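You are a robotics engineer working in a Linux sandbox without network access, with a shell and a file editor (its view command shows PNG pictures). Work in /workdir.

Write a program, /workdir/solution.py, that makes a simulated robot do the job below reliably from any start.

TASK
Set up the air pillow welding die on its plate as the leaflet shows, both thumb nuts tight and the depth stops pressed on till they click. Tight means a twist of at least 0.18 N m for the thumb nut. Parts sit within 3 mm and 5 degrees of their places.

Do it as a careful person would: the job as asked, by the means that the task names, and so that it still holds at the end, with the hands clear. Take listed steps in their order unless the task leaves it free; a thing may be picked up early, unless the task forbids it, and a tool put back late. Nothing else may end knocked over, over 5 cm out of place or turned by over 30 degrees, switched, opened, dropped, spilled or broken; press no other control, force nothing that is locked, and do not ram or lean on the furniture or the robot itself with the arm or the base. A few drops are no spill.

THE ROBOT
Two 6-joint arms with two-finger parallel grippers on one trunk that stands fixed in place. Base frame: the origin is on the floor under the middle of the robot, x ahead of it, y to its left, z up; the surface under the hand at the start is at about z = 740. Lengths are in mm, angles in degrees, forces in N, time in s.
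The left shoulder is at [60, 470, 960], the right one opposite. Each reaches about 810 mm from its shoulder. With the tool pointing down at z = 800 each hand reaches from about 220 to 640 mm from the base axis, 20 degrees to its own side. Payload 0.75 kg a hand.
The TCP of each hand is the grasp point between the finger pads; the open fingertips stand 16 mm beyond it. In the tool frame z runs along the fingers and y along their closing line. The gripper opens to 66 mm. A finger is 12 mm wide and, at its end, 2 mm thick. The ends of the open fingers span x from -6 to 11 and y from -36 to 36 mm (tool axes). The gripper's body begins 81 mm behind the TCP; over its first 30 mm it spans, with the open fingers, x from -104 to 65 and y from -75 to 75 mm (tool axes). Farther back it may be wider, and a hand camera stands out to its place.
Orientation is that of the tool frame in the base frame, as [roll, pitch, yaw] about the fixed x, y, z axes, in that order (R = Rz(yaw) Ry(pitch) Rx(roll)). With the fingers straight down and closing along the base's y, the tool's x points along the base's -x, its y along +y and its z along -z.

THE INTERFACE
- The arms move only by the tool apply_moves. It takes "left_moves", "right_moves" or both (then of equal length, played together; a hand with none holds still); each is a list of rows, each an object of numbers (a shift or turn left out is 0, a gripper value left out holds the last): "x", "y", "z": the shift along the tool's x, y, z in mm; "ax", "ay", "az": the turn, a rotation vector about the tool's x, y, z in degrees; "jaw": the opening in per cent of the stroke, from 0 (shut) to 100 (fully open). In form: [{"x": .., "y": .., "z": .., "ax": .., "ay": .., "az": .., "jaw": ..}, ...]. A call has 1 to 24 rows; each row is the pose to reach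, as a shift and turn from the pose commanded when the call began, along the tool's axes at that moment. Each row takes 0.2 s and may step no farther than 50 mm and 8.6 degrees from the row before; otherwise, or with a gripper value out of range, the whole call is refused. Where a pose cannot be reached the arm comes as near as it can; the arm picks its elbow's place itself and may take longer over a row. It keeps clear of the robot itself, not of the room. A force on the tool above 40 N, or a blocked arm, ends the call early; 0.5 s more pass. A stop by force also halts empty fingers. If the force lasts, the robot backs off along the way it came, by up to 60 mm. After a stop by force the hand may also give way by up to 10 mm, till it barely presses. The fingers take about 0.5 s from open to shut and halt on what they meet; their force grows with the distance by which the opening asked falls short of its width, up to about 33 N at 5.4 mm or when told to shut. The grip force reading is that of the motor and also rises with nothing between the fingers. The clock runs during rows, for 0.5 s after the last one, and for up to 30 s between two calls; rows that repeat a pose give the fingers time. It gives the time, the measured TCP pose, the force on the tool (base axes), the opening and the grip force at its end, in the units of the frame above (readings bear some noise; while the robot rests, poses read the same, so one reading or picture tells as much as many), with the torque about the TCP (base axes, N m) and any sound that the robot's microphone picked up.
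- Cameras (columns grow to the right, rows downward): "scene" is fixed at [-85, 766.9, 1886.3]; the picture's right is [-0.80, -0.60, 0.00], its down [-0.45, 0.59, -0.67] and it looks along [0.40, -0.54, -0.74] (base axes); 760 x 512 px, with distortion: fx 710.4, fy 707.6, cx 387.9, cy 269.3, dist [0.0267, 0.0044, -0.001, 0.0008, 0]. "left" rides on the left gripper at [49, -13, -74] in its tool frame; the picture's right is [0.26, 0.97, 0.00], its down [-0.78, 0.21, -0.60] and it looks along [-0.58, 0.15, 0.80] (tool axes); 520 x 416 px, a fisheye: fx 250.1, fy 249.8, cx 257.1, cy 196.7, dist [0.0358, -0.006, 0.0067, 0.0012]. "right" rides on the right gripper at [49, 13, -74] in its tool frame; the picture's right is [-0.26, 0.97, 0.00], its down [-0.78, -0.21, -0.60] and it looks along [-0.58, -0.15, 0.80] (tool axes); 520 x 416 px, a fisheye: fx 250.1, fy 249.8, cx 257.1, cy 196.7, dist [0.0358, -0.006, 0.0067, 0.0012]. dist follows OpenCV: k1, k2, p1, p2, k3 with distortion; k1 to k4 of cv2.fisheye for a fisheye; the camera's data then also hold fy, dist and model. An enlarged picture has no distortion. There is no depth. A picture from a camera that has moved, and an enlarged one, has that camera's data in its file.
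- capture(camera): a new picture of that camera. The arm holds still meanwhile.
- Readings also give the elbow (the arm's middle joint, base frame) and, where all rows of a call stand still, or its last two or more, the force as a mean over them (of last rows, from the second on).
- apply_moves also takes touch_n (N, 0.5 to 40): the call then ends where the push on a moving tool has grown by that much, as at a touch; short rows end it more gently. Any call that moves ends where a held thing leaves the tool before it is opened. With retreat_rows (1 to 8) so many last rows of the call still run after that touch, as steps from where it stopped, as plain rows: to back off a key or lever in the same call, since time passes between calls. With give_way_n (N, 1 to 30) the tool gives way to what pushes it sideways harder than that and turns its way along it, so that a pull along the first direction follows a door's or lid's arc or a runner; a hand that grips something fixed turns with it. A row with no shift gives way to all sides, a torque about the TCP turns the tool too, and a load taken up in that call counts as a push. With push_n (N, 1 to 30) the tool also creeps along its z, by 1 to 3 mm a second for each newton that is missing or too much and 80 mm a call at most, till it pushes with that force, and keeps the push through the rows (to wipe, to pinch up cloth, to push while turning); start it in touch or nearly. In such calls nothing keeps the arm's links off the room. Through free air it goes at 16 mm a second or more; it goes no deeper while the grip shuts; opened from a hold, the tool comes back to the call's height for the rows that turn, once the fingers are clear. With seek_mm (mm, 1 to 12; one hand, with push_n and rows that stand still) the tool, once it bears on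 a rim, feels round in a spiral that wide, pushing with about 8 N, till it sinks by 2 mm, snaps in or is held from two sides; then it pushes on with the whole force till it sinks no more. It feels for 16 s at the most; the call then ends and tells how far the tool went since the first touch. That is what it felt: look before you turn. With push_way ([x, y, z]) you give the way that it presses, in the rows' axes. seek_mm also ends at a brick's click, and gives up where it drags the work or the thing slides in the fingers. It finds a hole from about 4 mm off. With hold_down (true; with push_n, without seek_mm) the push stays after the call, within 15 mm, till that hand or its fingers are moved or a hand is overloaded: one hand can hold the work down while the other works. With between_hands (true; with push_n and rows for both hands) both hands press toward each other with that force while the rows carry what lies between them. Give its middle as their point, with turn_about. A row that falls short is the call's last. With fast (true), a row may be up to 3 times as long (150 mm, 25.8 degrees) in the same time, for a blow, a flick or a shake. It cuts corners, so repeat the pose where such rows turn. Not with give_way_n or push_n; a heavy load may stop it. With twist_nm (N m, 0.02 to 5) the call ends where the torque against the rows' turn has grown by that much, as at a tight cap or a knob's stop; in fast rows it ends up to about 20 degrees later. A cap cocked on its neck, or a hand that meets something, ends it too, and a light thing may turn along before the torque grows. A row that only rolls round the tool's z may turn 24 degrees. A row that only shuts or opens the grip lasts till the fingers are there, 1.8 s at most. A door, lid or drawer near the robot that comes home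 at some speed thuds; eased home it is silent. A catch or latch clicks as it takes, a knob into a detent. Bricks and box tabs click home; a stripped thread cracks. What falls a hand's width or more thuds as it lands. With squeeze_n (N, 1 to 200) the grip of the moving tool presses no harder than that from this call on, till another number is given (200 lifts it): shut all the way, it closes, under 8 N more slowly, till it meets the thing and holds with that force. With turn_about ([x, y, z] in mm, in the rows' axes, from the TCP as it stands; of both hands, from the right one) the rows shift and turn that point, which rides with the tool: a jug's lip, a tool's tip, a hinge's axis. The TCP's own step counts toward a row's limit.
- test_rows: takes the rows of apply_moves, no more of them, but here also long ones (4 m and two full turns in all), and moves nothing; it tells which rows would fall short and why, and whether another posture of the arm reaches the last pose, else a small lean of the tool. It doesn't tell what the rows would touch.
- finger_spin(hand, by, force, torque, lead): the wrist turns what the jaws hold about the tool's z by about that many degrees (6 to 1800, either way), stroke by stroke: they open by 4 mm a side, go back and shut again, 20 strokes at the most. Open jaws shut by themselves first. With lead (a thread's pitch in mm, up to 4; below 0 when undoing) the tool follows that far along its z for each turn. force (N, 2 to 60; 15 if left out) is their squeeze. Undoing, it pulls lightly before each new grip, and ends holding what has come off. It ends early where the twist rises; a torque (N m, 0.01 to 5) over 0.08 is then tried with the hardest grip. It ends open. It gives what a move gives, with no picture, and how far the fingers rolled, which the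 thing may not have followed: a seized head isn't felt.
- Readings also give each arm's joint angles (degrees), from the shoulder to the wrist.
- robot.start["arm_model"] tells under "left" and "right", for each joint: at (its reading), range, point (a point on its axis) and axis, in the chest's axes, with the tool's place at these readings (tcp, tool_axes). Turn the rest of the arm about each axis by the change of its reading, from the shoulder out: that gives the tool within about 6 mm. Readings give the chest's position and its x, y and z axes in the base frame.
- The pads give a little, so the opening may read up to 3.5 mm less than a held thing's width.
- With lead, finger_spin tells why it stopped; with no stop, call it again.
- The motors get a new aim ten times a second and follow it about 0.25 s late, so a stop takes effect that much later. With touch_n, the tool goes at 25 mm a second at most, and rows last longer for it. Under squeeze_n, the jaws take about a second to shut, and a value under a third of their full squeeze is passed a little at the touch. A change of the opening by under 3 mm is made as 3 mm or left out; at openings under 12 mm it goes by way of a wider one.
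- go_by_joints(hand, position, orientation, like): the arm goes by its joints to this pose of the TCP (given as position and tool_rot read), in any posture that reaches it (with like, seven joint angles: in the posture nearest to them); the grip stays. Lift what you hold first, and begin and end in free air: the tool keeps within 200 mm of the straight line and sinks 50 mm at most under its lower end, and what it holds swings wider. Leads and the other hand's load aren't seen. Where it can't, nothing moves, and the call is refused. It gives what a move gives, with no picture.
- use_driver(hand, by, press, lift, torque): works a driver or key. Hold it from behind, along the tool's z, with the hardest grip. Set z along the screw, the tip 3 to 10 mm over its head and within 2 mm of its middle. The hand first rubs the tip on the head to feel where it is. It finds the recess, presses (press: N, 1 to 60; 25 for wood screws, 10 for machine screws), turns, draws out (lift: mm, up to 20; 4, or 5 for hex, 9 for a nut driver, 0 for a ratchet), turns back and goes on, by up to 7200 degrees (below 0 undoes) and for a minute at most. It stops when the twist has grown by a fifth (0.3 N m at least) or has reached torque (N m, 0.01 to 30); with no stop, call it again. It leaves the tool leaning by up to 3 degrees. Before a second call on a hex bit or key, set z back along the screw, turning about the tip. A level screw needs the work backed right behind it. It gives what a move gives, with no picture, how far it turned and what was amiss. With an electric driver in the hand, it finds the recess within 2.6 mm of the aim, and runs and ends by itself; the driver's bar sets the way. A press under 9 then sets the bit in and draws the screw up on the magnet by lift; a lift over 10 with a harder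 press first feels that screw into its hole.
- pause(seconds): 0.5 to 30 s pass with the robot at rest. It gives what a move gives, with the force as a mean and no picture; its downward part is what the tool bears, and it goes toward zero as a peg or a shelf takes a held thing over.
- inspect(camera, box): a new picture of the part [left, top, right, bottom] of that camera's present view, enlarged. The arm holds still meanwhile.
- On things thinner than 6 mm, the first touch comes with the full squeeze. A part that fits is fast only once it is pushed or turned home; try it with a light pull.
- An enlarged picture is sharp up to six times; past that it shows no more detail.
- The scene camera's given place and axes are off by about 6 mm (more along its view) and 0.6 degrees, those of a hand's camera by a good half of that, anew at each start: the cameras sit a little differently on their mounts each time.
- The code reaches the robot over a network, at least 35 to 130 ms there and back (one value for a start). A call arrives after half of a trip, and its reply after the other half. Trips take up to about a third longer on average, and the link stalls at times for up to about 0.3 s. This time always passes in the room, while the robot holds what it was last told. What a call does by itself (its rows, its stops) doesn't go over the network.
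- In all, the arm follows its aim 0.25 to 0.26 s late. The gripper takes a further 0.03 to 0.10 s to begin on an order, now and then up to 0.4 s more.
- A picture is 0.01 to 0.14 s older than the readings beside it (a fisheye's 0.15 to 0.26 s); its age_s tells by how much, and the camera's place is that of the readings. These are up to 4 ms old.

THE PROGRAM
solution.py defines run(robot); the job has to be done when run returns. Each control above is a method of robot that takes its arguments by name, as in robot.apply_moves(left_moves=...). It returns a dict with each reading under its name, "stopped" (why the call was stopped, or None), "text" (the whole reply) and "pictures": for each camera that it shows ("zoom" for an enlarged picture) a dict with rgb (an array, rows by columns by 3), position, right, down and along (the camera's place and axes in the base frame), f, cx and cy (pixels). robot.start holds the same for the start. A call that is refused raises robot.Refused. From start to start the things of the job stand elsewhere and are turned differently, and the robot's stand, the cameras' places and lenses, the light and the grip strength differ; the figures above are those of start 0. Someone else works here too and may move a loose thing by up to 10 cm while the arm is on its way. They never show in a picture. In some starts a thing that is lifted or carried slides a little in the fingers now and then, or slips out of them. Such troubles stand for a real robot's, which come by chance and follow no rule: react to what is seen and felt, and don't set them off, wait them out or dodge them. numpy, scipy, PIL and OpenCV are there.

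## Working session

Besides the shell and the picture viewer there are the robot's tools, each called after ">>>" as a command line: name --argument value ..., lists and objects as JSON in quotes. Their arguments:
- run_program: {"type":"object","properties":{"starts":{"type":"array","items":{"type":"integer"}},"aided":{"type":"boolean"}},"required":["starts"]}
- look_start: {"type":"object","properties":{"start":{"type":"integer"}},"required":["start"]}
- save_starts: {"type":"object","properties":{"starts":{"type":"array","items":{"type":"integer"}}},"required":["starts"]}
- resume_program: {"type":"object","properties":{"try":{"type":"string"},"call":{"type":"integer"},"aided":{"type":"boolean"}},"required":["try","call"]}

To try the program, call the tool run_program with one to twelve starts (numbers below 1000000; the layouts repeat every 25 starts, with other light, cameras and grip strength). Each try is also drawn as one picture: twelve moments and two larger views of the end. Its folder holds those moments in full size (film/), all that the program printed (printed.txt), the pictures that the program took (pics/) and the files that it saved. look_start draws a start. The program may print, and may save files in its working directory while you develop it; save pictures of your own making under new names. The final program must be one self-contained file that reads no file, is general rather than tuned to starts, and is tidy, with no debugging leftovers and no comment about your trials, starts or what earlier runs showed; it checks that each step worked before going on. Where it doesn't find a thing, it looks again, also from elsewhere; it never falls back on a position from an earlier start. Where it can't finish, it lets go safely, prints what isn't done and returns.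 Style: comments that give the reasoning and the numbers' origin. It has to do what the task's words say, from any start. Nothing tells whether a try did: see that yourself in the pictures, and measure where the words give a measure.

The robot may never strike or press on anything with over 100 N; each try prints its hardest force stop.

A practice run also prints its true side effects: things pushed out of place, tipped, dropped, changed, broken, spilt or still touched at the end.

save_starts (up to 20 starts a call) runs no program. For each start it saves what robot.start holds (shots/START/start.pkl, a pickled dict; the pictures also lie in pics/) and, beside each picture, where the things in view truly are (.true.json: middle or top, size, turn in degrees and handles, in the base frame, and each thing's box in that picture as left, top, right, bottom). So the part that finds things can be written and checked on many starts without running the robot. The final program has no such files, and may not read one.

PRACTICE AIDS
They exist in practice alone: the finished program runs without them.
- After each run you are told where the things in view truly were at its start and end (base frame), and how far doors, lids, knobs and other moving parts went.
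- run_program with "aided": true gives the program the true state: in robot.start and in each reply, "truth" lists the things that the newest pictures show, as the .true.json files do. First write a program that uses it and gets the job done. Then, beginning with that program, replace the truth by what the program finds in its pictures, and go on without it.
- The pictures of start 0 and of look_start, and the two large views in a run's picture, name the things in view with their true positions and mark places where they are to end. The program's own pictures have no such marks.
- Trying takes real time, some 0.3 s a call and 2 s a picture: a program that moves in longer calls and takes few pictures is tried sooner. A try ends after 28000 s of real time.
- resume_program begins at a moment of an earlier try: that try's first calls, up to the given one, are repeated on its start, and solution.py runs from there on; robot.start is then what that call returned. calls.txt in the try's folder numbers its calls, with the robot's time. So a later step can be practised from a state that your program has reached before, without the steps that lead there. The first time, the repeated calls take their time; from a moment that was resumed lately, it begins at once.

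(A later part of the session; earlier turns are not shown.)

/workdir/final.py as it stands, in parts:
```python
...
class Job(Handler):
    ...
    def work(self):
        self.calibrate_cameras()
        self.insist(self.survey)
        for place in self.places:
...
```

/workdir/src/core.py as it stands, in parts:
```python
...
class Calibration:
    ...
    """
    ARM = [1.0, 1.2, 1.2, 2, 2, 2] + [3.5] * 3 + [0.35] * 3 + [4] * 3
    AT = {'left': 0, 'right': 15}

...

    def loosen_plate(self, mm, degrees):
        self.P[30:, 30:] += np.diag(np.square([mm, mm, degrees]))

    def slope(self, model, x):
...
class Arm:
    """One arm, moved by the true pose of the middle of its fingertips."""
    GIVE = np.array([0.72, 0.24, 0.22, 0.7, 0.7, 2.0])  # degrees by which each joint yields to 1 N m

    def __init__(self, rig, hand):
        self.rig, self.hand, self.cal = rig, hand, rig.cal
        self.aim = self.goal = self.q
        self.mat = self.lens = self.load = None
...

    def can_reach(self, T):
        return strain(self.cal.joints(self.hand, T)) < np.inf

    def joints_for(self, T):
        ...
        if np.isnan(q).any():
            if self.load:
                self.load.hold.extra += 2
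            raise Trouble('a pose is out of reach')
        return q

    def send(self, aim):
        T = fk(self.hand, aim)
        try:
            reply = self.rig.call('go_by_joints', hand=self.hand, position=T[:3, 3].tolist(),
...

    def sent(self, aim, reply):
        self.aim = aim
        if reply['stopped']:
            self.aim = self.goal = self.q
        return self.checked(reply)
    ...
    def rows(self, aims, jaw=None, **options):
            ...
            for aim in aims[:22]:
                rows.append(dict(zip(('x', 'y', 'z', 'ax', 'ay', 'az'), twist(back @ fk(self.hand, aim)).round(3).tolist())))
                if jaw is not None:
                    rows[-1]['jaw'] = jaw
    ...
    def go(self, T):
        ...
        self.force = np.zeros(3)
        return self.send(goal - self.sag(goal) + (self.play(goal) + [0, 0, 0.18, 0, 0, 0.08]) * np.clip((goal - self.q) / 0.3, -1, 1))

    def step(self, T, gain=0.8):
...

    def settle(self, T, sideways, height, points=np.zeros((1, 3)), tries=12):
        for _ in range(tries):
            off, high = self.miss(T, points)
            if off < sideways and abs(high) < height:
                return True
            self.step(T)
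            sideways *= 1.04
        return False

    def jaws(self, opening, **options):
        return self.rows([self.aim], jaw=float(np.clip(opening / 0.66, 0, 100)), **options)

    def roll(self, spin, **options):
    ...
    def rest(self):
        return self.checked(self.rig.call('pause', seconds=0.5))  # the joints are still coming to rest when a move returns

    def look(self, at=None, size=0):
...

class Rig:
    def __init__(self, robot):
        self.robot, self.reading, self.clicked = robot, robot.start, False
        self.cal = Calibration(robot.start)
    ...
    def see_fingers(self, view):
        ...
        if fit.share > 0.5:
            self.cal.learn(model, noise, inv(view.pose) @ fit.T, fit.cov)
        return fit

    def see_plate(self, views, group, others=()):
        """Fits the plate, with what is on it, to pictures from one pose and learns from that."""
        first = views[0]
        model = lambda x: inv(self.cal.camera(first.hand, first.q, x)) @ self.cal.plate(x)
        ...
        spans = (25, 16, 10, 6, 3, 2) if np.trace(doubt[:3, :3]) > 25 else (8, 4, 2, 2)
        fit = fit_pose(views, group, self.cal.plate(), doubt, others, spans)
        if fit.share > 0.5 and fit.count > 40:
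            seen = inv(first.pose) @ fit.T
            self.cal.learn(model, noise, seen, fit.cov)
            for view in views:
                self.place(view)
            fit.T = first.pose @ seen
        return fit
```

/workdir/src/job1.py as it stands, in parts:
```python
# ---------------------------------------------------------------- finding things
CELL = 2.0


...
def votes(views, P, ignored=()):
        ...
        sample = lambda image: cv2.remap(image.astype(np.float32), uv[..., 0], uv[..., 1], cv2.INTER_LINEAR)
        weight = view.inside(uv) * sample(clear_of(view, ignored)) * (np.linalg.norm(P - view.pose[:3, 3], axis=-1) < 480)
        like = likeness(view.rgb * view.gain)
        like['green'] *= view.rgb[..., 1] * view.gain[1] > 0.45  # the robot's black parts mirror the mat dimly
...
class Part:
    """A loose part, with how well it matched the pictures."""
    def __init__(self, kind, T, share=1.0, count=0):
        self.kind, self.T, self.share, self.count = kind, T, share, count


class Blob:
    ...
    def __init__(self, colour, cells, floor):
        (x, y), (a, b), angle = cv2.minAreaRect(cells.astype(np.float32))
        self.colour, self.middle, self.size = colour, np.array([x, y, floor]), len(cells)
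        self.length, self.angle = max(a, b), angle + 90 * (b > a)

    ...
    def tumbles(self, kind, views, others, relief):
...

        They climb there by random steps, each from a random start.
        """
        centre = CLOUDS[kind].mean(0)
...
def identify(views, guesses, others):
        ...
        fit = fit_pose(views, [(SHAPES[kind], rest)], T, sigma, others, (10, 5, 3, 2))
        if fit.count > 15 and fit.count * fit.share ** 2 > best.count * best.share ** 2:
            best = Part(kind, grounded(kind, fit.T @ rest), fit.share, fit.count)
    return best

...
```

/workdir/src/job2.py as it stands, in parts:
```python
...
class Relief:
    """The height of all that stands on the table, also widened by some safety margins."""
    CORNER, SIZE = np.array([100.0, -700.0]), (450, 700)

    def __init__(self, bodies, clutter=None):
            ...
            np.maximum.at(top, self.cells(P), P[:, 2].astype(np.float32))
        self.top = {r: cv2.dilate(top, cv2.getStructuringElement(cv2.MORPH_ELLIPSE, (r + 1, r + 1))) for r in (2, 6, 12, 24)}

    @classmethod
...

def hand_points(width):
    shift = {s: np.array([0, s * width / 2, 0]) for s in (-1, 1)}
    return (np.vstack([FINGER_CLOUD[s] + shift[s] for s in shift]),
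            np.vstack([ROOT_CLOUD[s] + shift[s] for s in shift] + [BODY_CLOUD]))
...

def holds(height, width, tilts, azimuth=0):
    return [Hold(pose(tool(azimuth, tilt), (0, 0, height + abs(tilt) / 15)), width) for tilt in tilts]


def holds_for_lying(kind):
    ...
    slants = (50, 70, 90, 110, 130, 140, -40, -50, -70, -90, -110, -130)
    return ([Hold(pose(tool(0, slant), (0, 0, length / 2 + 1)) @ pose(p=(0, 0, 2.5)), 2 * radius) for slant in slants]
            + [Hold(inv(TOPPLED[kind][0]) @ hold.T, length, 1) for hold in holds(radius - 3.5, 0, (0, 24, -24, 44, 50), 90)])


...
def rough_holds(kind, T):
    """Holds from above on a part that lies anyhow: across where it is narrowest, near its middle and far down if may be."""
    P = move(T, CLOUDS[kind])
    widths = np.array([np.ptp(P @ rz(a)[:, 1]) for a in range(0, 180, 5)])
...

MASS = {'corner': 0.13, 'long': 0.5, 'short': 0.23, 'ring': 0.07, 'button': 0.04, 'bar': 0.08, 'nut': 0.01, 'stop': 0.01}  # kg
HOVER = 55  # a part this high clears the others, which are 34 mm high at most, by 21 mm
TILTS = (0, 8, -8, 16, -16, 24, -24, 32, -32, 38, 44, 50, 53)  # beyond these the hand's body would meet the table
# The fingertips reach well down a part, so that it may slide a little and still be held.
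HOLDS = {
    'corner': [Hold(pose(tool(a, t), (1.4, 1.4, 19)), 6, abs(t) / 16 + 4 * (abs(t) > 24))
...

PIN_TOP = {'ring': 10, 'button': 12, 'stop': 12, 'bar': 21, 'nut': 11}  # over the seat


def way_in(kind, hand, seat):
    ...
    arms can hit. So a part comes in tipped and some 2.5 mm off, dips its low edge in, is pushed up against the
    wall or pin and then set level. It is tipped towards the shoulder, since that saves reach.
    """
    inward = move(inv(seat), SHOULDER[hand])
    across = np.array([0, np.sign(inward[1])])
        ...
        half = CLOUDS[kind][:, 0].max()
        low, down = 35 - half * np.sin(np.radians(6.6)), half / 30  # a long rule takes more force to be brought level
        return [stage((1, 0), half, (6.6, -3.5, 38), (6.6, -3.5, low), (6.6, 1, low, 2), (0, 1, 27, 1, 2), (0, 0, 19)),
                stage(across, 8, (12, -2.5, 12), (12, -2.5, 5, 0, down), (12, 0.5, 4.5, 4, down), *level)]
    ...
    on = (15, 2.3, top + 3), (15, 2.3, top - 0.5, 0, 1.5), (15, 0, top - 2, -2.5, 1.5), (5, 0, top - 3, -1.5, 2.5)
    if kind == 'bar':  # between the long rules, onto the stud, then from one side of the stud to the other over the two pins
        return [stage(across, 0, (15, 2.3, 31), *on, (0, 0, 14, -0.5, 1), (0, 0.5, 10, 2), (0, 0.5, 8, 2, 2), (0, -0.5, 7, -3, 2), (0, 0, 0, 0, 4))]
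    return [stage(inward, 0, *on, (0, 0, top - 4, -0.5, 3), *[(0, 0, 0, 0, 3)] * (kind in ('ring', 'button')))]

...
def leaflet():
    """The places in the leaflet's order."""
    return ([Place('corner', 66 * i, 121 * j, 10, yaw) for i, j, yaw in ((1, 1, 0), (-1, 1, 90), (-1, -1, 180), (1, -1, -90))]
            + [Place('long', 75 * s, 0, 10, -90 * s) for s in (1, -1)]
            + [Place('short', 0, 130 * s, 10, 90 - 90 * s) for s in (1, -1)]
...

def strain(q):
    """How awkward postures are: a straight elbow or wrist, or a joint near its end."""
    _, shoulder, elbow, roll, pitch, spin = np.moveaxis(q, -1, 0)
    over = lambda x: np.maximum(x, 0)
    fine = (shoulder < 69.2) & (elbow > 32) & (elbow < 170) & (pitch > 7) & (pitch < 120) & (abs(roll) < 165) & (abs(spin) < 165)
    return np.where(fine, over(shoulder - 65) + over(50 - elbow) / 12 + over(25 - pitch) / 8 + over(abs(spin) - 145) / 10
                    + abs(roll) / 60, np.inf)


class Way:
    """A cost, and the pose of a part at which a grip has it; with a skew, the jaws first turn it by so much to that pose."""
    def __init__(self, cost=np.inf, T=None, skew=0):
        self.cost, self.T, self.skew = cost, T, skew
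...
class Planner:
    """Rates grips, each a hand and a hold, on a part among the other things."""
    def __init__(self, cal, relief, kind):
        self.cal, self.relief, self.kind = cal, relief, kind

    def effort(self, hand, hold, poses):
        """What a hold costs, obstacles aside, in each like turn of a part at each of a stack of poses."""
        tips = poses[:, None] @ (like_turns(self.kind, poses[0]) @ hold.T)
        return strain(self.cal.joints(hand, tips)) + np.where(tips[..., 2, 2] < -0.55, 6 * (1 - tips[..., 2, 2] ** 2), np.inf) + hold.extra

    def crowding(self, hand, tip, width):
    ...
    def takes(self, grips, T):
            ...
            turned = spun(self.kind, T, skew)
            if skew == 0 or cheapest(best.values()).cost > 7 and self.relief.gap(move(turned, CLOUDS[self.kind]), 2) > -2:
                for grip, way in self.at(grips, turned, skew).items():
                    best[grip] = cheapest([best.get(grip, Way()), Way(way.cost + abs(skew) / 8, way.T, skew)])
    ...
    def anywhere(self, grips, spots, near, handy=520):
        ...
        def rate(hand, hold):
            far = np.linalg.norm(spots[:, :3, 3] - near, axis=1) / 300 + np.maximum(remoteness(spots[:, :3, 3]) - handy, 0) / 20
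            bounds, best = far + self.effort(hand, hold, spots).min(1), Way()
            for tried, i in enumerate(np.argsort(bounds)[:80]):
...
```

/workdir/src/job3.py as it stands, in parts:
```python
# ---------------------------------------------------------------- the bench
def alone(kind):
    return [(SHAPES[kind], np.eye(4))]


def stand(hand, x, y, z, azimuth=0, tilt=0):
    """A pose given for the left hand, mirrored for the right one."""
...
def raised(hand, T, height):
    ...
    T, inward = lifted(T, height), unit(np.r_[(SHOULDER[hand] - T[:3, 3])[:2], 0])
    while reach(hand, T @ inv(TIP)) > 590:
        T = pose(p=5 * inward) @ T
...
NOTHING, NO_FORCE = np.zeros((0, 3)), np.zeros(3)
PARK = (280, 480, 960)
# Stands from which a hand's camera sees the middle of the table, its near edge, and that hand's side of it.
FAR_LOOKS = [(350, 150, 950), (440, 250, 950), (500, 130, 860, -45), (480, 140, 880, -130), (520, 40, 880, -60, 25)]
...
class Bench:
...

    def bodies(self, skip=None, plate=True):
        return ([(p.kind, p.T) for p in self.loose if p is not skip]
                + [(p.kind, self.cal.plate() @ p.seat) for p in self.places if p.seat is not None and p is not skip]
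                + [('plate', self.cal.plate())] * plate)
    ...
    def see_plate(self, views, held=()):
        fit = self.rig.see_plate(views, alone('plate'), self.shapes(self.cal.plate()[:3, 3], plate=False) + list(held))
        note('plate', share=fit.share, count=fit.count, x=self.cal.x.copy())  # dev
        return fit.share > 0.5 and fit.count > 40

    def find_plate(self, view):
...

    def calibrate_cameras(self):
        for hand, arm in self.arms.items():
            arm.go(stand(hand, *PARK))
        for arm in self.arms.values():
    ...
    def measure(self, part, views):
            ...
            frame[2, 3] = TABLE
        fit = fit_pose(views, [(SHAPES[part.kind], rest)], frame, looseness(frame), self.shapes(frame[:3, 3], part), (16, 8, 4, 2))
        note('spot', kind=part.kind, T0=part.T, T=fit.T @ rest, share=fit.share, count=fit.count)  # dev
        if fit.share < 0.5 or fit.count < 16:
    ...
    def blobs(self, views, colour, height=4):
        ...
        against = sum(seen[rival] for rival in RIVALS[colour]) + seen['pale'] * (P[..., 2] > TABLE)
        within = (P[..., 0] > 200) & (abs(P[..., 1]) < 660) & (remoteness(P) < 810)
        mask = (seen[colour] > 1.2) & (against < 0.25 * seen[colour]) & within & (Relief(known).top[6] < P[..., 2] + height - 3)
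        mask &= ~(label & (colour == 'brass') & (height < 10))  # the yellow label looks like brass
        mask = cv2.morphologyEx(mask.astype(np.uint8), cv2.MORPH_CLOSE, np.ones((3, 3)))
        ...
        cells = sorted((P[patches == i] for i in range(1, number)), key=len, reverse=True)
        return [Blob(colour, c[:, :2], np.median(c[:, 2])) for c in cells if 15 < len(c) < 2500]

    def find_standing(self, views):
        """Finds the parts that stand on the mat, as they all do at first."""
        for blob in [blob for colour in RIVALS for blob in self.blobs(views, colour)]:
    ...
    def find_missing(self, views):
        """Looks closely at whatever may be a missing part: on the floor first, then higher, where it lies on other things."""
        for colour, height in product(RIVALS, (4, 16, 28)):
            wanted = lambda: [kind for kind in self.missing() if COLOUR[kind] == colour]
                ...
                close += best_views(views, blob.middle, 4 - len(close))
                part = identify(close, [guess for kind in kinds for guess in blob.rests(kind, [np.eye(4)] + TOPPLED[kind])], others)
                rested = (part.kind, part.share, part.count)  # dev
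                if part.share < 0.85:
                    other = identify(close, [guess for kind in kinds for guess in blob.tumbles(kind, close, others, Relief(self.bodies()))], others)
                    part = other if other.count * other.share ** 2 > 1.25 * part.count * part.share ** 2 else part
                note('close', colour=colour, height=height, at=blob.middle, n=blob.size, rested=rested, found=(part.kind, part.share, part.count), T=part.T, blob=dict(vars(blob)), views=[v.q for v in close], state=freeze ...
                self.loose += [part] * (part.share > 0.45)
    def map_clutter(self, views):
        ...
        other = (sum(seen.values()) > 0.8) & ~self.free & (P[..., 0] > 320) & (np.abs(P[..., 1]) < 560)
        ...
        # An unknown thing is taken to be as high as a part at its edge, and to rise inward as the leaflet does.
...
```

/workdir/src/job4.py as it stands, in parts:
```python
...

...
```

```bash
cd /workdir && cat > /tmp/e3.py <<'E'
exec(open('ed.py').read())
# ---- kin
sub('kin.py',"import pickle  # dev\n",'''"""Sets up the air pillow welding die on its plate, in the leaflet's order.

The arms are soft and read some degrees off, while the parts have under a millimetre of play. So the program
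- fits the known shapes of the plate and the parts to the outlines in the hand cameras' pictures, and learns
  each arm's errors from every look at the plate;
- draws the plate nearer with both hands, since no upright hand reaches the middle of it where it first lies;
- plans a hold for each part, measures the part in the fingers, and slides it into its place tipped;
- looks at each seated part, measures each nut's twist and listens for each depth stop's click;
- after any trouble sets down what it holds, looks over the whole table again and takes up the step anew.
"""
import pickle  # dev
''')
sub('kin.py',"TABLE = 740.0\nCHANCE = np.random.default_rng(0)\n","TABLE = 740.0\nCHANCE = np.random.default_rng(0)\n")
sub('kin.py',"UPPER, FORE, HAND = np.array([59.55, 300.0]), 300.0, 199.7\n",
 "UPPER, FORE, HAND = np.array([59.55, 300.0]), 300.0, 199.7  # the kinked upper arm, the forearm, wrist to TCP\n")
sub('kin.py','''def twist(T):
''','''def twist(T):
    """A pose as six numbers: its shift and its rotation vector."""
''')
sub('kin.py','''def reach(hand, T):
''','''def reach(hand, T):
    """The distance from the shoulder to the wrist; it is 606 mm with the arm stretched."""
''')
sub('kin.py','''def bearing(hand, point):
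''','''def bearing(hand, point):
    """The azimuth of a point as seen from a shoulder."""
''')
# ---- vis
sub('vis.py','''def peg(x, y, r, z0, z1, colour, top=0.0, foot=0.0):
''','''def peg(x, y, r, z0, z1, colour, top=0.0, foot=0.0):
    """An upright cylinder, with chamfers at its top and foot."""
''')
sub('vis.py','''def rule(half):
''','''def rule(half):
    """A straight rule: its base and its blade."""
''')
sub('vis.py','''SHAPES = {
    'corner':''','''# The parts and the plate, each with its origin in the middle of its underside. The sizes are measured from
# enlarged pictures, to about 0.2 mm.
SHAPES = {
    'corner':''')
sub('vis.py',"""peg(0, 0, 9.3, 0, 4, 'red', 0.1, 0.1), hole(0, 4.35, 14), hole(0, 4.35, 0.08)],""","""peg(0, 0, 9.3, 0, 4, 'red', 0.1, 0.1),
            hole(0, 4.35, 14), hole(0, 4.35, 0.08)],""")
sub('vis.py',"""    # The plate's outer sides mirror the mat, so they count as green.
""","""    # The plate: floor, rim, outer sides (they mirror the mat, so they count as green) and the island inside the
    # channel; then the pins for the bars, the buttons and the stops, the boss for the ring, and the studs.
""")
sub('vis.py','''    def project(self, P):
''','''    def project(self, P):
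        """The pixels of points in the base frame; an enlarged picture has no distortion."""
''')
sub('vis.py','''    """How much each white-balanced colour (the mat reads 0.6, 1, 0.85) looks like each material, 0 to 1."""
''','''    """How much each white-balanced colour (the mat reads 0.6, 1, 0.85) looks like each material, 0 to 1.

    The steps lie between the materials' log ratios of red and of blue to green, which shade hardly changes.
    """
''')
sub('vis.py','''    """Fits a group of (pieces, offset) to the pictures, beginning at T0, which is trusted to `sigma`."""
''','''    """Fits a group of (pieces, offset) to the pictures, beginning at T0, which is trusted to `sigma`.

    Edges are searched over ever shorter spans (px), and those far off the outline count less and less.
    """
''')
sub('vis.py','''    fit = Fit(T, np.linalg.inv(H)[:6, :6], good / total, good)
    fit.seen, fit.res, fit.w, fit.swell = seen, res, w, swell  # dev
    return fit
''','''    return Fit(T, np.linalg.inv(H)[:6, :6], good / total, good)
''')
# ---- core
sub('core.py','''    ARM = [1.0, 1.2, 1.2, 2, 2, 2] + [3.5] * 3 + [0.35] * 3 + [4] * 3
''','''    # Likely sizes of these errors: in all, the tips are 2 to 6 degrees off, a camera's mount 3.5 mm and 0.35 degrees.
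    ARM = [1.0, 1.2, 1.2, 2, 2, 2] + [3.5] * 3 + [0.35] * 3 + [4] * 3
''')
sub('core.py','''    def loosen_plate(self, mm, degrees):
''','''    def loosen_plate(self, mm, degrees):
        """Allows for the plate having moved by about so much."""
''')
sub('core.py','''    """One arm, moved by the true pose of the middle of its fingertips."""
''','''    """One arm, moved by the true pose of the middle of its fingertips.

    `aim` holds the joint angles last commanded, `goal` those that the joints are meant to come to. The figures
    for give, weight and friction are fitted to the gap between commanded and read angles all over the work space.
    """
''')
sub('core.py','''    def send(self, aim):
''','''    def send(self, aim):
        """Commands joint angles."""
''')
sub('core.py','''    def sent(self, aim, reply):
        self.aim = aim
        if reply['stopped']:
''','''    def sent(self, aim, reply):
        self.aim = aim
        if reply['stopped']:  # then the robot aims at where the arm is
''')
sub('core.py','''                rows.append(dict(zip(('x', 'y', 'z', 'ax', 'ay', 'az'), twist(back @ fk(self.hand, aim)).round(3).tolist())))
''','''                shift = twist(back @ fk(self.hand, aim)).round(3).tolist()
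                rows.append(dict(zip(('x', 'y', 'z', 'ax', 'ay', 'az'), shift)))
''')
sub('core.py','''        return self.send(goal - self.sag(goal) + (self.play(goal) + [0, 0, 0.18, 0, 0, 0.08]) * np.clip((goal - self.q) / 0.3, -1, 1))
''','''        lag = self.play(goal) + [0, 0, 0.18, 0, 0, 0.08]  # after a long move, elbow and wrist fall shorter still
        return self.send(goal - self.sag(goal) + lag * np.clip((goal - self.q) / 0.3, -1, 1))
''')
sub('core.py','''    def settle(self, T, sideways, height, points=np.zeros((1, 3)), tries=12):
        for _ in range(tries):
            off, high = self.miss(T, points)
            if off < sideways and abs(high) < height:
                return True
            self.step(T)
            sideways *= 1.04
        return False
''','''    def settle(self, T, sideways, height, points=np.zeros((1, 3)), tries=12):
        """Steps towards T until the miss is small enough; friction scatters each step by about 0.6 mm."""
        for _ in range(tries):
            off, high = self.miss(T, points)
            if off < sideways and abs(high) < height:
                break
            self.step(T)
            sideways *= 1.04
''')
sub('core.py','''    def jaws(self, opening, **options):
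        return self.rows([self.aim], jaw=float(np.clip(opening / 0.66, 0, 100)), **options)
''','''    def jaws(self, opening):
        """Sets the opening in mm, of the stroke's 66."""
        return self.rows([self.aim], jaw=float(np.clip(opening / 0.66, 0, 100)))
''')
sub('core.py','''        return self.checked(self.rig.call('pause', seconds=0.5))  # the joints are still coming to rest when a move returns
''','''        """Waits for the joints, which are still coming to rest when a move returns."""
        return self.checked(self.rig.call('pause', seconds=0.5))
''')
sub('core.py','''class Rig:
''','''class Rig:
    """The robot with its latest readings, its calibration and its two arms."""
''')
sub('core.py','''            self.cal.learn(model, noise, inv(view.pose) @ fit.T, fit.cov)
        return fit
''','''            self.cal.learn(model, noise, inv(view.pose) @ fit.T, fit.cov)
''')
sub('core.py','''        """Fits the plate, with what is on it, to pictures from one pose and learns from that."""
''','''        """Fits the plate to pictures from one pose and learns from that; False if it is not there."""
''')
sub('core.py','''    def see_plate(self, views, group, others=()):''','''    def see_plate(self, views, others):''')
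sub('core.py','''        fit = fit_pose(views, group, self.cal.plate(), doubt, others, spans)
        if fit.share > 0.5 and fit.count > 40:
            seen = inv(first.pose) @ fit.T
            self.cal.learn(model, noise, seen, fit.cov)
            for view in views:
                self.place(view)
            fit.T = first.pose @ seen
        return fit
''','''        fit = fit_pose(views, alone('plate'), self.cal.plate(), doubt, others, spans)
        found = fit.share > 0.5 and fit.count > 40
        if found:
            self.cal.learn(model, noise, inv(first.pose) @ fit.T, fit.cov)
            for view in views:
                self.place(view)
        note('plate', share=fit.share, count=fit.count, x=self.cal.x.copy())  # dev
        return found
''')
sub('job3.py','''        fit = self.rig.see_plate(views, alone('plate'), self.shapes(self.cal.plate()[:3, 3], plate=False) + list(held))
        note('plate', share=fit.share, count=fit.count, x=self.cal.x.copy())  # dev
        return fit.share > 0.5 and fit.count > 40
''','''        return self.rig.see_plate(views, self.shapes(self.cal.plate()[:3, 3], plate=False) + list(held))
''')
sub('job3.py','''def alone(kind):
    return [(SHAPES[kind], np.eye(4))]


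''','')
sub('vis.py','''def cloud(pieces, step):''','''def alone(kind):
    return [(SHAPES[kind], np.eye(4))]


def cloud(pieces, step):''')
sub('core.py','''            if self.load:
                self.load.hold.extra += 2
''','''            if self.load:  # so that the next plan takes another hold
                self.load.hold.extra += 2
''')
sub('core.py','''    def can_reach(self, T):
        return strain(self.cal.joints(self.hand, T)) < np.inf
''','''    def can_reach(self, T):
        return strain(self.cal.joints(self.hand, T)) < np.inf
''')
# strain belongs with the arm's geometry
s=open('src/job2.py').read(); i=s.index('def strain(q):'); j=s.index('class Way:'); open('src/job2.py','w').write(s[:i]+s[j:])
sub('kin.py','''def read_pose(reading, hand):''','''def strain(q):
    """How awkward postures are: a straight elbow or wrist, or a joint near its end; infinite beyond the ends."""
    _, shoulder, elbow, roll, pitch, spin = np.moveaxis(q, -1, 0)
    over = lambda x: np.maximum(x, 0)
    fine = ((shoulder < 69.2) & (elbow > 32) & (elbow < 170) & (pitch > 7) & (pitch < 120)
            & (abs(roll) < 165) & (abs(spin) < 165))
    return np.where(fine, over(shoulder - 65) + over(50 - elbow) / 12 + over(25 - pitch) / 8
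                    + over(abs(spin) - 145) / 10 + abs(roll) / 60, np.inf)


def read_pose(reading, hand):''')
# ---- job1
sub('job1.py','CELL = 2.0\n','CELL = 2.0  # the grain of all maps\n')
sub('job1.py','''        weight = view.inside(uv) * sample(clear_of(view, ignored)) * (np.linalg.norm(P - view.pose[:3, 3], axis=-1) < 480)
''','''        near = np.linalg.norm(P - view.pose[:3, 3], axis=-1) < 480  # beyond that a pixel is wider than a cell
        weight = view.inside(uv) * sample(clear_of(view, ignored)) * near
''')
sub('job1.py','''    """A loose part, with how well it matched the pictures."""
    def __init__(self, kind, T, share=1.0, count=0):
        self.kind, self.T, self.share, self.count = kind, T, share, count
''','''    """A loose part, with the share of its outline that was found and a score for weighing it against other fits."""
    def __init__(self, kind, T, share=1.0, count=0):
        self.kind, self.T, self.share, self.score = kind, T, share, count * share ** 2
        self.count = count  # dev
''')
sub('job1.py','''        if fit.count > 15 and fit.count * fit.share ** 2 > best.count * best.share ** 2:
            best = Part(kind, grounded(kind, fit.T @ rest), fit.share, fit.count)
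''','''        part = Part(kind, grounded(kind, fit.T @ rest), fit.share, fit.count)
        if fit.count > 15 and part.score > best.score:
            best = part
''')
sub('job1.py','''        self.colour, self.middle, self.size = colour, np.array([x, y, floor]), len(cells)
''','''        self.colour, self.middle = colour, np.array([x, y, floor])
        self.size = len(cells)  # dev
''')
sub('job1.py','''        They climb there by random steps, each from a random start.
''','''        They climb there by random steps, each from a random pose.
''')
# ---- job2
sub('job2.py','''    """The height of all that stands on the table, also widened by some safety margins."""
''','''    """The height of all that stands on the table; top[m] is that height with all things m mm wider."""
''')
sub('job2.py','''        self.top = {r: cv2.dilate(top, cv2.getStructuringElement(cv2.MORPH_ELLIPSE, (r + 1, r + 1))) for r in (2, 6, 12, 24)}
''','''        disc = lambda margin: cv2.getStructuringElement(cv2.MORPH_ELLIPSE, (margin + 1, margin + 1))
        self.top = {margin: cv2.dilate(top, disc(margin)) for margin in (2, 6, 12, 24)}
''')
sub('job2.py','top[m] is that height with all things m mm wider','top[m] has all things widened by a margin of m mm')
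sub('job2.py','''def hand_points(width):
''','''def hand_points(width):
    """Points on the fingers' wedges, and on the rest of the hand, in the tip frame."""
''')
sub('job2.py','''def holds(height, width, tilts, azimuth=0):
''','''def holds(height, width, tilts, azimuth=0):
    """Holds across a part's middle; a tilted fingertip stays higher, as its corner reaches lower."""
''')
sub('job2.py','''    return ([Hold(pose(tool(0, slant), (0, 0, length / 2 + 1)) @ pose(p=(0, 0, 2.5)), 2 * radius) for slant in slants]
            + [Hold(inv(TOPPLED[kind][0]) @ hold.T, length, 1) for hold in holds(radius - 3.5, 0, (0, 24, -24, 44, 50), 90)])
''','''    by_ends = holds(radius - 3.5, 0, (0, 24, -24, 44, 50), 90)
    return ([Hold(pose(tool(0, slant), (0, 0, length / 2 + 1)) @ pose(p=(0, 0, 2.5)), 2 * radius) for slant in slants]
            + [Hold(inv(TOPPLED[kind][0]) @ hold.T, length, 1) for hold in by_ends])
''')
sub('job2.py','''    """Holds from above on a part that lies anyhow: across where it is narrowest, near its middle and far down if may be."""
''','''    """Holds from above on a part that lies anyhow: across where it is narrowest, best central and far down."""
''')
sub('job2.py','''MASS = {'corner': 0.13, 'long': 0.5, 'short': 0.23, 'ring': 0.07, 'button': 0.04, 'bar': 0.08, 'nut': 0.01, 'stop': 0.01}  # kg
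''','''# In kg, from the parts' volumes in brass, aluminium and plastic.
MASS = {'corner': 0.13, 'long': 0.5, 'short': 0.23, 'ring': 0.07, 'button': 0.04, 'bar': 0.08, 'nut': 0.01,
        'stop': 0.01}
''')
sub('job2.py','''# The fingertips reach well down a part, so that it may slide a little and still be held.
''','''# The fingertips reach well down a part, so that it may slide a little and still be held. A corner is held by
# the middle of its curved wall, where tilted fingers twist it; so a tilt costs extra there.
''')
sub('job2.py','''PIN_TOP = {'ring': 10, 'button': 12, 'stop': 12, 'bar': 21, 'nut': 11}  # over the seat
''','''PIN_TOP = {'ring': 10, 'button': 12, 'stop': 12, 'bar': 21, 'nut': 11}  # how far pin, boss or stud stand over the seat
''')
sub('job2.py','''    wall or pin and then set level. It is tipped towards the shoulder, since that saves reach.
''','''    wall or pin and then set level. It is tipped towards the shoulder, since that saves reach.
    A step is written (angle, shift, height, force along, force down).
''')
sub('job2.py','''        low, down = 35 - half * np.sin(np.radians(6.6)), half / 30  # a long rule takes more force to be brought level
''','''        low, down = 35 - half * np.sin(np.radians(6.6)), half / 30  # a long rule takes more force to come level
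''')
sub('job2.py','''    if kind == 'bar':  # between the long rules, onto the stud, then from one side of the stud to the other over the two pins
        return [stage(across, 0, (15, 2.3, 31), *on, (0, 0, 14, -0.5, 1), (0, 0.5, 10, 2), (0, 0.5, 8, 2, 2), (0, -0.5, 7, -3, 2), (0, 0, 0, 0, 4))]
''','''    if kind == 'bar':  # between the long rules, onto the stud, then to either side of it to find the two pins
        sweep = (0, 0, 14, -0.5, 1), (0, 0.5, 10, 2), (0, 0.5, 8, 2, 2), (0, -0.5, 7, -3, 2)
        return [stage(across, 0, (15, 2.3, 31), *on, *sweep, (0, 0, 0, 0, 4))]
''')
sub('job2.py','''    return ([Place('corner', 66 * i, 121 * j, 10, yaw) for i, j, yaw in ((1, 1, 0), (-1, 1, 90), (-1, -1, 180), (1, -1, -90))]
''','''    corners = (1, 1, 0), (-1, 1, 90), (-1, -1, 180), (1, -1, -90)
    return ([Place('corner', 66 * i, 121 * j, 10, yaw) for i, j, yaw in corners]
''')
sub('job2.py','''    """The places in the leaflet's order."""''','''    """The places in the leaflet's order; they follow from the plate's channel and pins."""''')
sub('job2.py','''    """A cost, and the pose of a part at which a grip has it; with a skew, the jaws first turn it by so much to that pose."""
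''','''    """A cost, and the pose of a part at which a grip has it; the jaws first turn it by `skew` to that pose."""
''')
sub('job2.py','''    """Rates grips, each a hand and a hold, on a part among the other things."""
''','''    """Rates grips, each a hand and a hold, on a part among the other things.

    Costs are on one scale, on which a tilt of 24 degrees or a near obstacle is 1 and a further carry is 2.
    """
''')
sub('job2.py','''        return strain(self.cal.joints(hand, tips)) + np.where(tips[..., 2, 2] < -0.55, 6 * (1 - tips[..., 2, 2] ** 2), np.inf) + hold.extra
''','''        down = -tips[..., 2, 2]
        return strain(self.cal.joints(hand, tips)) + np.where(down > 0.55, 6 * (1 - down ** 2), np.inf) + hold.extra
''')
sub('job2.py','''            if skew == 0 or cheapest(best.values()).cost > 7 and self.relief.gap(move(turned, CLOUDS[self.kind]), 2) > -2:
''','''            has_room = self.relief.gap(move(turned, CLOUDS[self.kind]), 2) > -2
            if skew == 0 or cheapest(best.values()).cost > 7 and has_room:
''')
sub('job2.py','''            far = np.linalg.norm(spots[:, :3, 3] - near, axis=1) / 300 + np.maximum(remoteness(spots[:, :3, 3]) - handy, 0) / 20
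''','''            at = spots[:, :3, 3]
            far = np.linalg.norm(at - near, axis=1) / 300 + np.maximum(remoteness(at) - handy, 0) / 20
''')
# ---- job3
sub('job3.py','''    while reach(hand, T @ inv(TIP)) > 590:''','''    while reach(hand, T @ inv(TIP)) > 590:''')
sub('job3.py','''PARK = (280, 480, 960)
''','''PARK = (280, 480, 960)  # in front of the shoulder, 220 mm over the table and out of the other arm's way
''')
sub('job3.py','''    def bodies(self, skip=None, plate=True):
''','''    def bodies(self, skip=None, plate=True):
        """Kind and pose of the loose parts, the seated parts and the plate."""
''')
sub('job3.py','''    def calibrate_cameras(self):
''','''    def calibrate_cameras(self):
        """Shows each camera its own fingers, wide open and nearly shut."""
''')
sub('job3.py','''        fit = fit_pose(views, [(SHAPES[part.kind], rest)], frame, looseness(frame), self.shapes(frame[:3, 3], part), (16, 8, 4, 2))
''','''        others = self.shapes(frame[:3, 3], part)
        fit = fit_pose(views, [(SHAPES[part.kind], rest)], frame, looseness(frame), others, (16, 8, 4, 2))
''')
sub('job3.py','''        within = (P[..., 0] > 200) & (abs(P[..., 1]) < 660) & (remoteness(P) < 810)
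        mask = (seen[colour] > 1.2) & (against < 0.25 * seen[colour]) & within & (Relief(known).top[6] < P[..., 2] + height - 3)
''','''        within = (P[..., 0] > 200) & (abs(P[..., 1]) < 660) & (remoteness(P) < 810)  # the table, as far as arms reach
        vacant = Relief(known).top[6] < P[..., 2] + height - 3
        mask = (seen[colour] > 1.2) & (against < 0.25 * seen[colour]) & within & vacant
''')
sub('job3.py','''        return [Blob(colour, c[:, :2], np.median(c[:, 2])) for c in cells if 15 < len(c) < 2500]
''','''        # A stop covers 64 cells, a long rule on its side 1750.
        return [Blob(colour, c[:, :2], np.median(c[:, 2])) for c in cells if 15 < len(c) < 2500]
''')
sub('job3.py','''        """Looks closely at whatever may be a missing part: on the floor first, then higher, where it lies on other things."""
''','''        """Looks closely at whatever may be a missing part: on the floor first, then on top of other things."""
''')
sub('job3.py','''                part = identify(close, [guess for kind in kinds for guess in blob.rests(kind, [np.eye(4)] + TOPPLED[kind])], others)
                rested = (part.kind, part.share, part.count)  # dev
                if part.share < 0.85:
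                    other = identify(close, [guess for kind in kinds for guess in blob.tumbles(kind, close, others, Relief(self.bodies()))], others)
                    part = other if other.count * other.share ** 2 > 1.25 * part.count * part.share ** 2 else part
''','''                guesses = [guess for kind in kinds for guess in blob.rests(kind, [np.eye(4)] + TOPPLED[kind])]
                part = identify(close, guesses, others)
                rested = (part.kind, part.share, part.count)  # dev
                if part.share < 0.85:  # a freer fit always does a little better, so it has to win by a quarter
                    relief = Relief(self.bodies())
                    guesses = [guess for kind in kinds for guess in blob.tumbles(kind, close, others, relief)]
                    tumbled = identify(close, guesses, others)
                    part = tumbled if tumbled.score > 1.25 * part.score else part
''')
sub('job3.py','''        inward = cv2.distanceTransform(cv2.morphologyEx(other.astype(np.uint8), cv2.MORPH_OPEN, np.ones((3, 3))), cv2.DIST_L2, 3)
''','''        other = cv2.morphologyEx(other.astype(np.uint8), cv2.MORPH_OPEN, np.ones((3, 3)))
        inward = cv2.distanceTransform(other, cv2.DIST_L2, 3)
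''')
sub('job3.py','''        """Finds the parts that stand on the mat, as they all do at first."""''','''        """Finds the parts that stand upright on the mat; the survey's pictures are enough for these."""''')
# ---- job4
sub('job4.py','''        corners = np.array([CLOUDS[kind].min(0), CLOUDS[kind].max(0)]) * [0.65, 0, 0]
        self.ends = corners if kind in (*RULES, 'bar') else np.zeros((1, 3))
''','''        # A long part is lined up by two points along it, a compact one by its middle.
        ends = np.array([CLOUDS[kind].min(0), CLOUDS[kind].max(0)]) * [0.65, 0, 0]
        self.ends = ends if kind in (*RULES, 'bar') else np.zeros((1, 3))
''')
sub('job4.py','''    def take(self, part, carry):
''','''    def take(self, part, carry):
        """Measures a part again from just above it, grips it, checks the grip and lifts it."""
''')
sub('job4.py','''        if arm.width < 2.5 or abs(arm.width - hold.width + 0.8) > 3 and not hold.rough:
''','''        if arm.width < 2.5 or abs(arm.width - hold.width + 0.8) > 3 and not hold.rough:  # the pads give by 0.8 mm
''')
sub('job4.py','''        fit_from = lambda T, start=None: fit_pose(views, alone(load.kind), T, sigma, self.shapes(tip[:3, 3]), (10, 5, 3, 2), start)
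''','''        others = self.shapes(tip[:3, 3])
        fit_from = lambda T, start=None: fit_pose(views, alone(load.kind), T, sigma, others, (10, 5, 3, 2), start)
''')
sub('job4.py','''    def set_down(self, load, T):
''','''    def set_down(self, load, T):
        """Puts a part on the mat."""
''')
sub('job4.py','''        if abs(tip[2, 1]) > 0.6:
''','''        if abs(tip[2, 1]) > 0.6:  # one finger is above the other
''')
sub('job4.py','''        fit = fit_pose(views, alone(place.kind), seat(), [2, 2, 2, 2, 2, 3], self.shapes(seat()[:3, 3], place), (8, 4, 2, 2))
''','''        others = self.shapes(seat()[:3, 3], place)
        fit = fit_pose(views, alone(place.kind), seat(), [2, 2, 2, 2, 2, 3], others, (8, 4, 2, 2))
''')
sub('job4.py','''        # The channel's walls mirror a rule, which then seems up to 4.5 mm too high; one that has missed is 8 mm too high.
''','''        # The limits lie just inside the task's 3 mm and 5 degrees. But the channel's walls mirror a rule, which
        # then seems up to 4.5 mm too high and aslant; one that has missed the channel is 8 mm too high.
''')
sub('job4.py','''        """The tip's pose round a nut at that height, with the wrist turned to `spin` and its axis `aside` mm off the stud."""
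''','''        """The tip's pose round a nut at that height, the wrist turned to `spin` and its axis `aside` mm off the stud."""
''')
sub('job4.py','''round a nut at that height, the wrist turned to `spin` and its axis `aside` mm off the stud''','''round a nut at a height, the wrist turned to `spin` and its axis `aside` mm off the stud''')
sub('job4.py','''        back = 160 * SIDE[arm.hand]
''','''        back = 160 * SIDE[arm.hand]  # a stroke is 320 degrees, so 7 of them take a nut down
''')
sub('job4.py','''            stopped = arm.roll(-back, twist_nm=0.15)['stopped']
''','''            stopped = arm.roll(-back, twist_nm=0.15)['stopped']  # the wrist's own friction is 0.1 N m
''')
sub('job4.py','''            if stopped and self.twist_taken(arm, place, height) > 0.24:  # a third more than asked, for the reading's noise
''','''            if stopped and self.twist_taken(arm, place, height) > 0.24:  # a third over 0.18, for the reading's noise
''')
sub('job4.py','''        azimuth = min(range(0, 360, 15), key=lambda a: strain(self.cal.joints(arm.hand, top(a))) + abs(wrap(a - outward)) / 90)
''','''        cost = lambda azimuth: strain(self.cal.joints(arm.hand, top(azimuth))) + abs(wrap(azimuth - outward)) / 90
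        azimuth = min(range(0, 360, 15), key=cost)
''')
sub('job4.py','''        for force in range(12, 49 * there, 4):
''','''        for force in range(12, 49 * there, 4):  # a push fit takes 45 N at most
''')
# ---- job5
sub('job5.py','''class Job(Handler):
''','''class Job(Handler):
    """Decides what to do next, from fetching the plate to the last stop."""
''')
sub('job5.py','''        """How to put down a part that is at T: the nearest way in which it can lie, or from a rough hold just as it is."""
''','''        """How to put down a part that is at T: in the nearest of its rests, or from a rough hold just as it is."""
''')
sub('job5.py','''            down = -part.T[2, :3] + [part.T[2, 2] < -0.9, 0, 0]  # one on its head is put down so that it falls on its side
''','''            down = -part.T[2, :3] + [part.T[2, 2] < -0.9, 0, 0]  # one on its head is put down aslant, to fall over
''')
sub('job5.py','''        """The first carry on the cheapest way, rated by the cost of all the way."""
''','''        """The first carry on the cheapest way, direct or over a spot of the mat, with the cost of all the way."""
''')
sub('job5.py','''    def clear_lane(self):
''','''    def clear_lane(self):
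        """Sets aside the parts that the plate would run into."""
''')
sub('job5.py','''    def reach_plate(self, contacts, opening):
        self.park()
''','''    def reach_plate(self, contacts):
        """Puts each hand's open fingers round the plate's rim."""
        self.park()
''')
sub('job5.py','''            arm.jaws(opening)
''','''            arm.jaws(RIM + 11.5)
''')
sub('job5.py','''        self.reach_plate(contacts, 28)
''','''        self.reach_plate(contacts)
''')
sub('job5.py','''abs(arm.width - 16.5) > 3''','''abs(arm.width - RIM) > 3''')
sub('job5.py','''            arm.jaws(28)
        self.leave_plate()''','''            arm.jaws(RIM + 11.5)
        self.leave_plate()''')
sub('job5.py','''LEAN = 48  # degrees by which the hand can lean sideways with its fingertips on the mat
''','''LEAN = 48  # degrees by which the hand can lean sideways with its fingertips on the mat
RIM = 16.5  # the width of the plate's rim along its long sides
''')
sub('job5.py','''            done = min((inv(start) @ arm.tip - contacts[hand])[:3, 3] @ way[:3] for hand, arm in self.arms.items()) / length
''','''            shifts = [(inv(start) @ arm.tip - contacts[hand])[:3, 3] for hand, arm in self.arms.items()]
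            done = min(shifts @ way[:3]) / length
''')
sub('job5.py','''            parts = [p for p in self.loose if not at_rest(p.kind, p.T)] or [p for p in self.loose if p.kind == place.kind]
''','''            fallen = [part for part in self.loose if not at_rest(part.kind, part.T)]
            parts = fallen or [part for part in self.loose if part.kind == place.kind]
''')
sub('job5.py','''tries=10):''','''tries=16):''')
sub('job5.py','''            except Trouble as trouble:
                note('trouble', text=str(trouble))  # dev
                print(f'Trouble: {trouble}.')
''','''            except Exception as trouble:  # a picture that makes no sense may also break a computation
                note('trouble', text=str(trouble))  # dev
                isinstance(trouble, Trouble) or print(__import__('traceback').format_exc()[-700:])  # dev
                print(f'Trouble: {trouble}.')
''')
sub('job5.py','''    with suppress(Trouble):
        job.let_go()
        job.park()
''','''    for step in (job.let_go, job.park):
        with suppress(Trouble):
            step()
''')
E
python /tmp/e3.py && python fin.py && awk 'length>120 && !/# dev$/ {print FILENAME":"FNR": "$0}' src/kin.py src/vis.py src/core.py src/job*.py; sh mk.sh
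```

```text
used once: []
attrs never read: set()
1973 lines; long: 1
src/job2.py:123:         self.T = pose(rotm(angle * np.cross([0, 0, 1], way)), (pivot + shift) * way + [0, 0, height]) @ pose(p=-pivot * way)
```

```bash
cd /workdir && cat > /tmp/e4.py <<'E'
exec(open('ed.py').read())
sub('job2.py','''        self.T = pose(rotm(angle * np.cross([0, 0, 1], way)), (pivot + shift) * way + [0, 0, height]) @ pose(p=-pivot * way)
''','''        tipped = rotm(angle * np.cross([0, 0, 1], way))
        self.T = pose(tipped, (pivot + shift) * way + [0, 0, height]) @ pose(p=-pivot * way)
''')
sub('job5.py','''    for step in (job.let_go, job.park):
        with suppress(Trouble):
            step()
''','''    for _ in range(3):
        with suppress(Trouble):
            job.let_go()
            job.park()
            break
''')
sub('job5.py','''        self.calibrate_cameras()
''','''        self.insist(self.calibrate_cameras)
''')
E
python /tmp/e4.py && python fin.py && sh mk.sh && tail -30 final.py && rm -rf runs/03[0-8]*/log.*
```

```text
used once: []
attrs never read: set()
1976 lines; long: 0
        for attempt in range(tries):
            try:
                if attempt:
                    self.let_go()
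                    self.survey()
                return step(*arguments)
            except Exception as trouble:  # a picture that makes no sense may also break a computation
                print(f'Trouble: {trouble}.')
        raise Trouble(f'{tries} tries have failed')

    def work(self):
        self.insist(self.calibrate_cameras)
        self.insist(self.survey)
        for place in self.places:
            self.insist(self.fill, place)


def run(robot):
    job = Job(robot)
    try:
        job.work()
    except Trouble as trouble:
        print(f'Giving up: {trouble}.')
    for _ in range(3):
        with suppress(Trouble):
            job.let_go()
            job.park()
            break
    undone = [place.kind for place in job.places if not place.done]
    print('Not done: ' + ', '.join(undone) if undone else 'The die is set up.')
```

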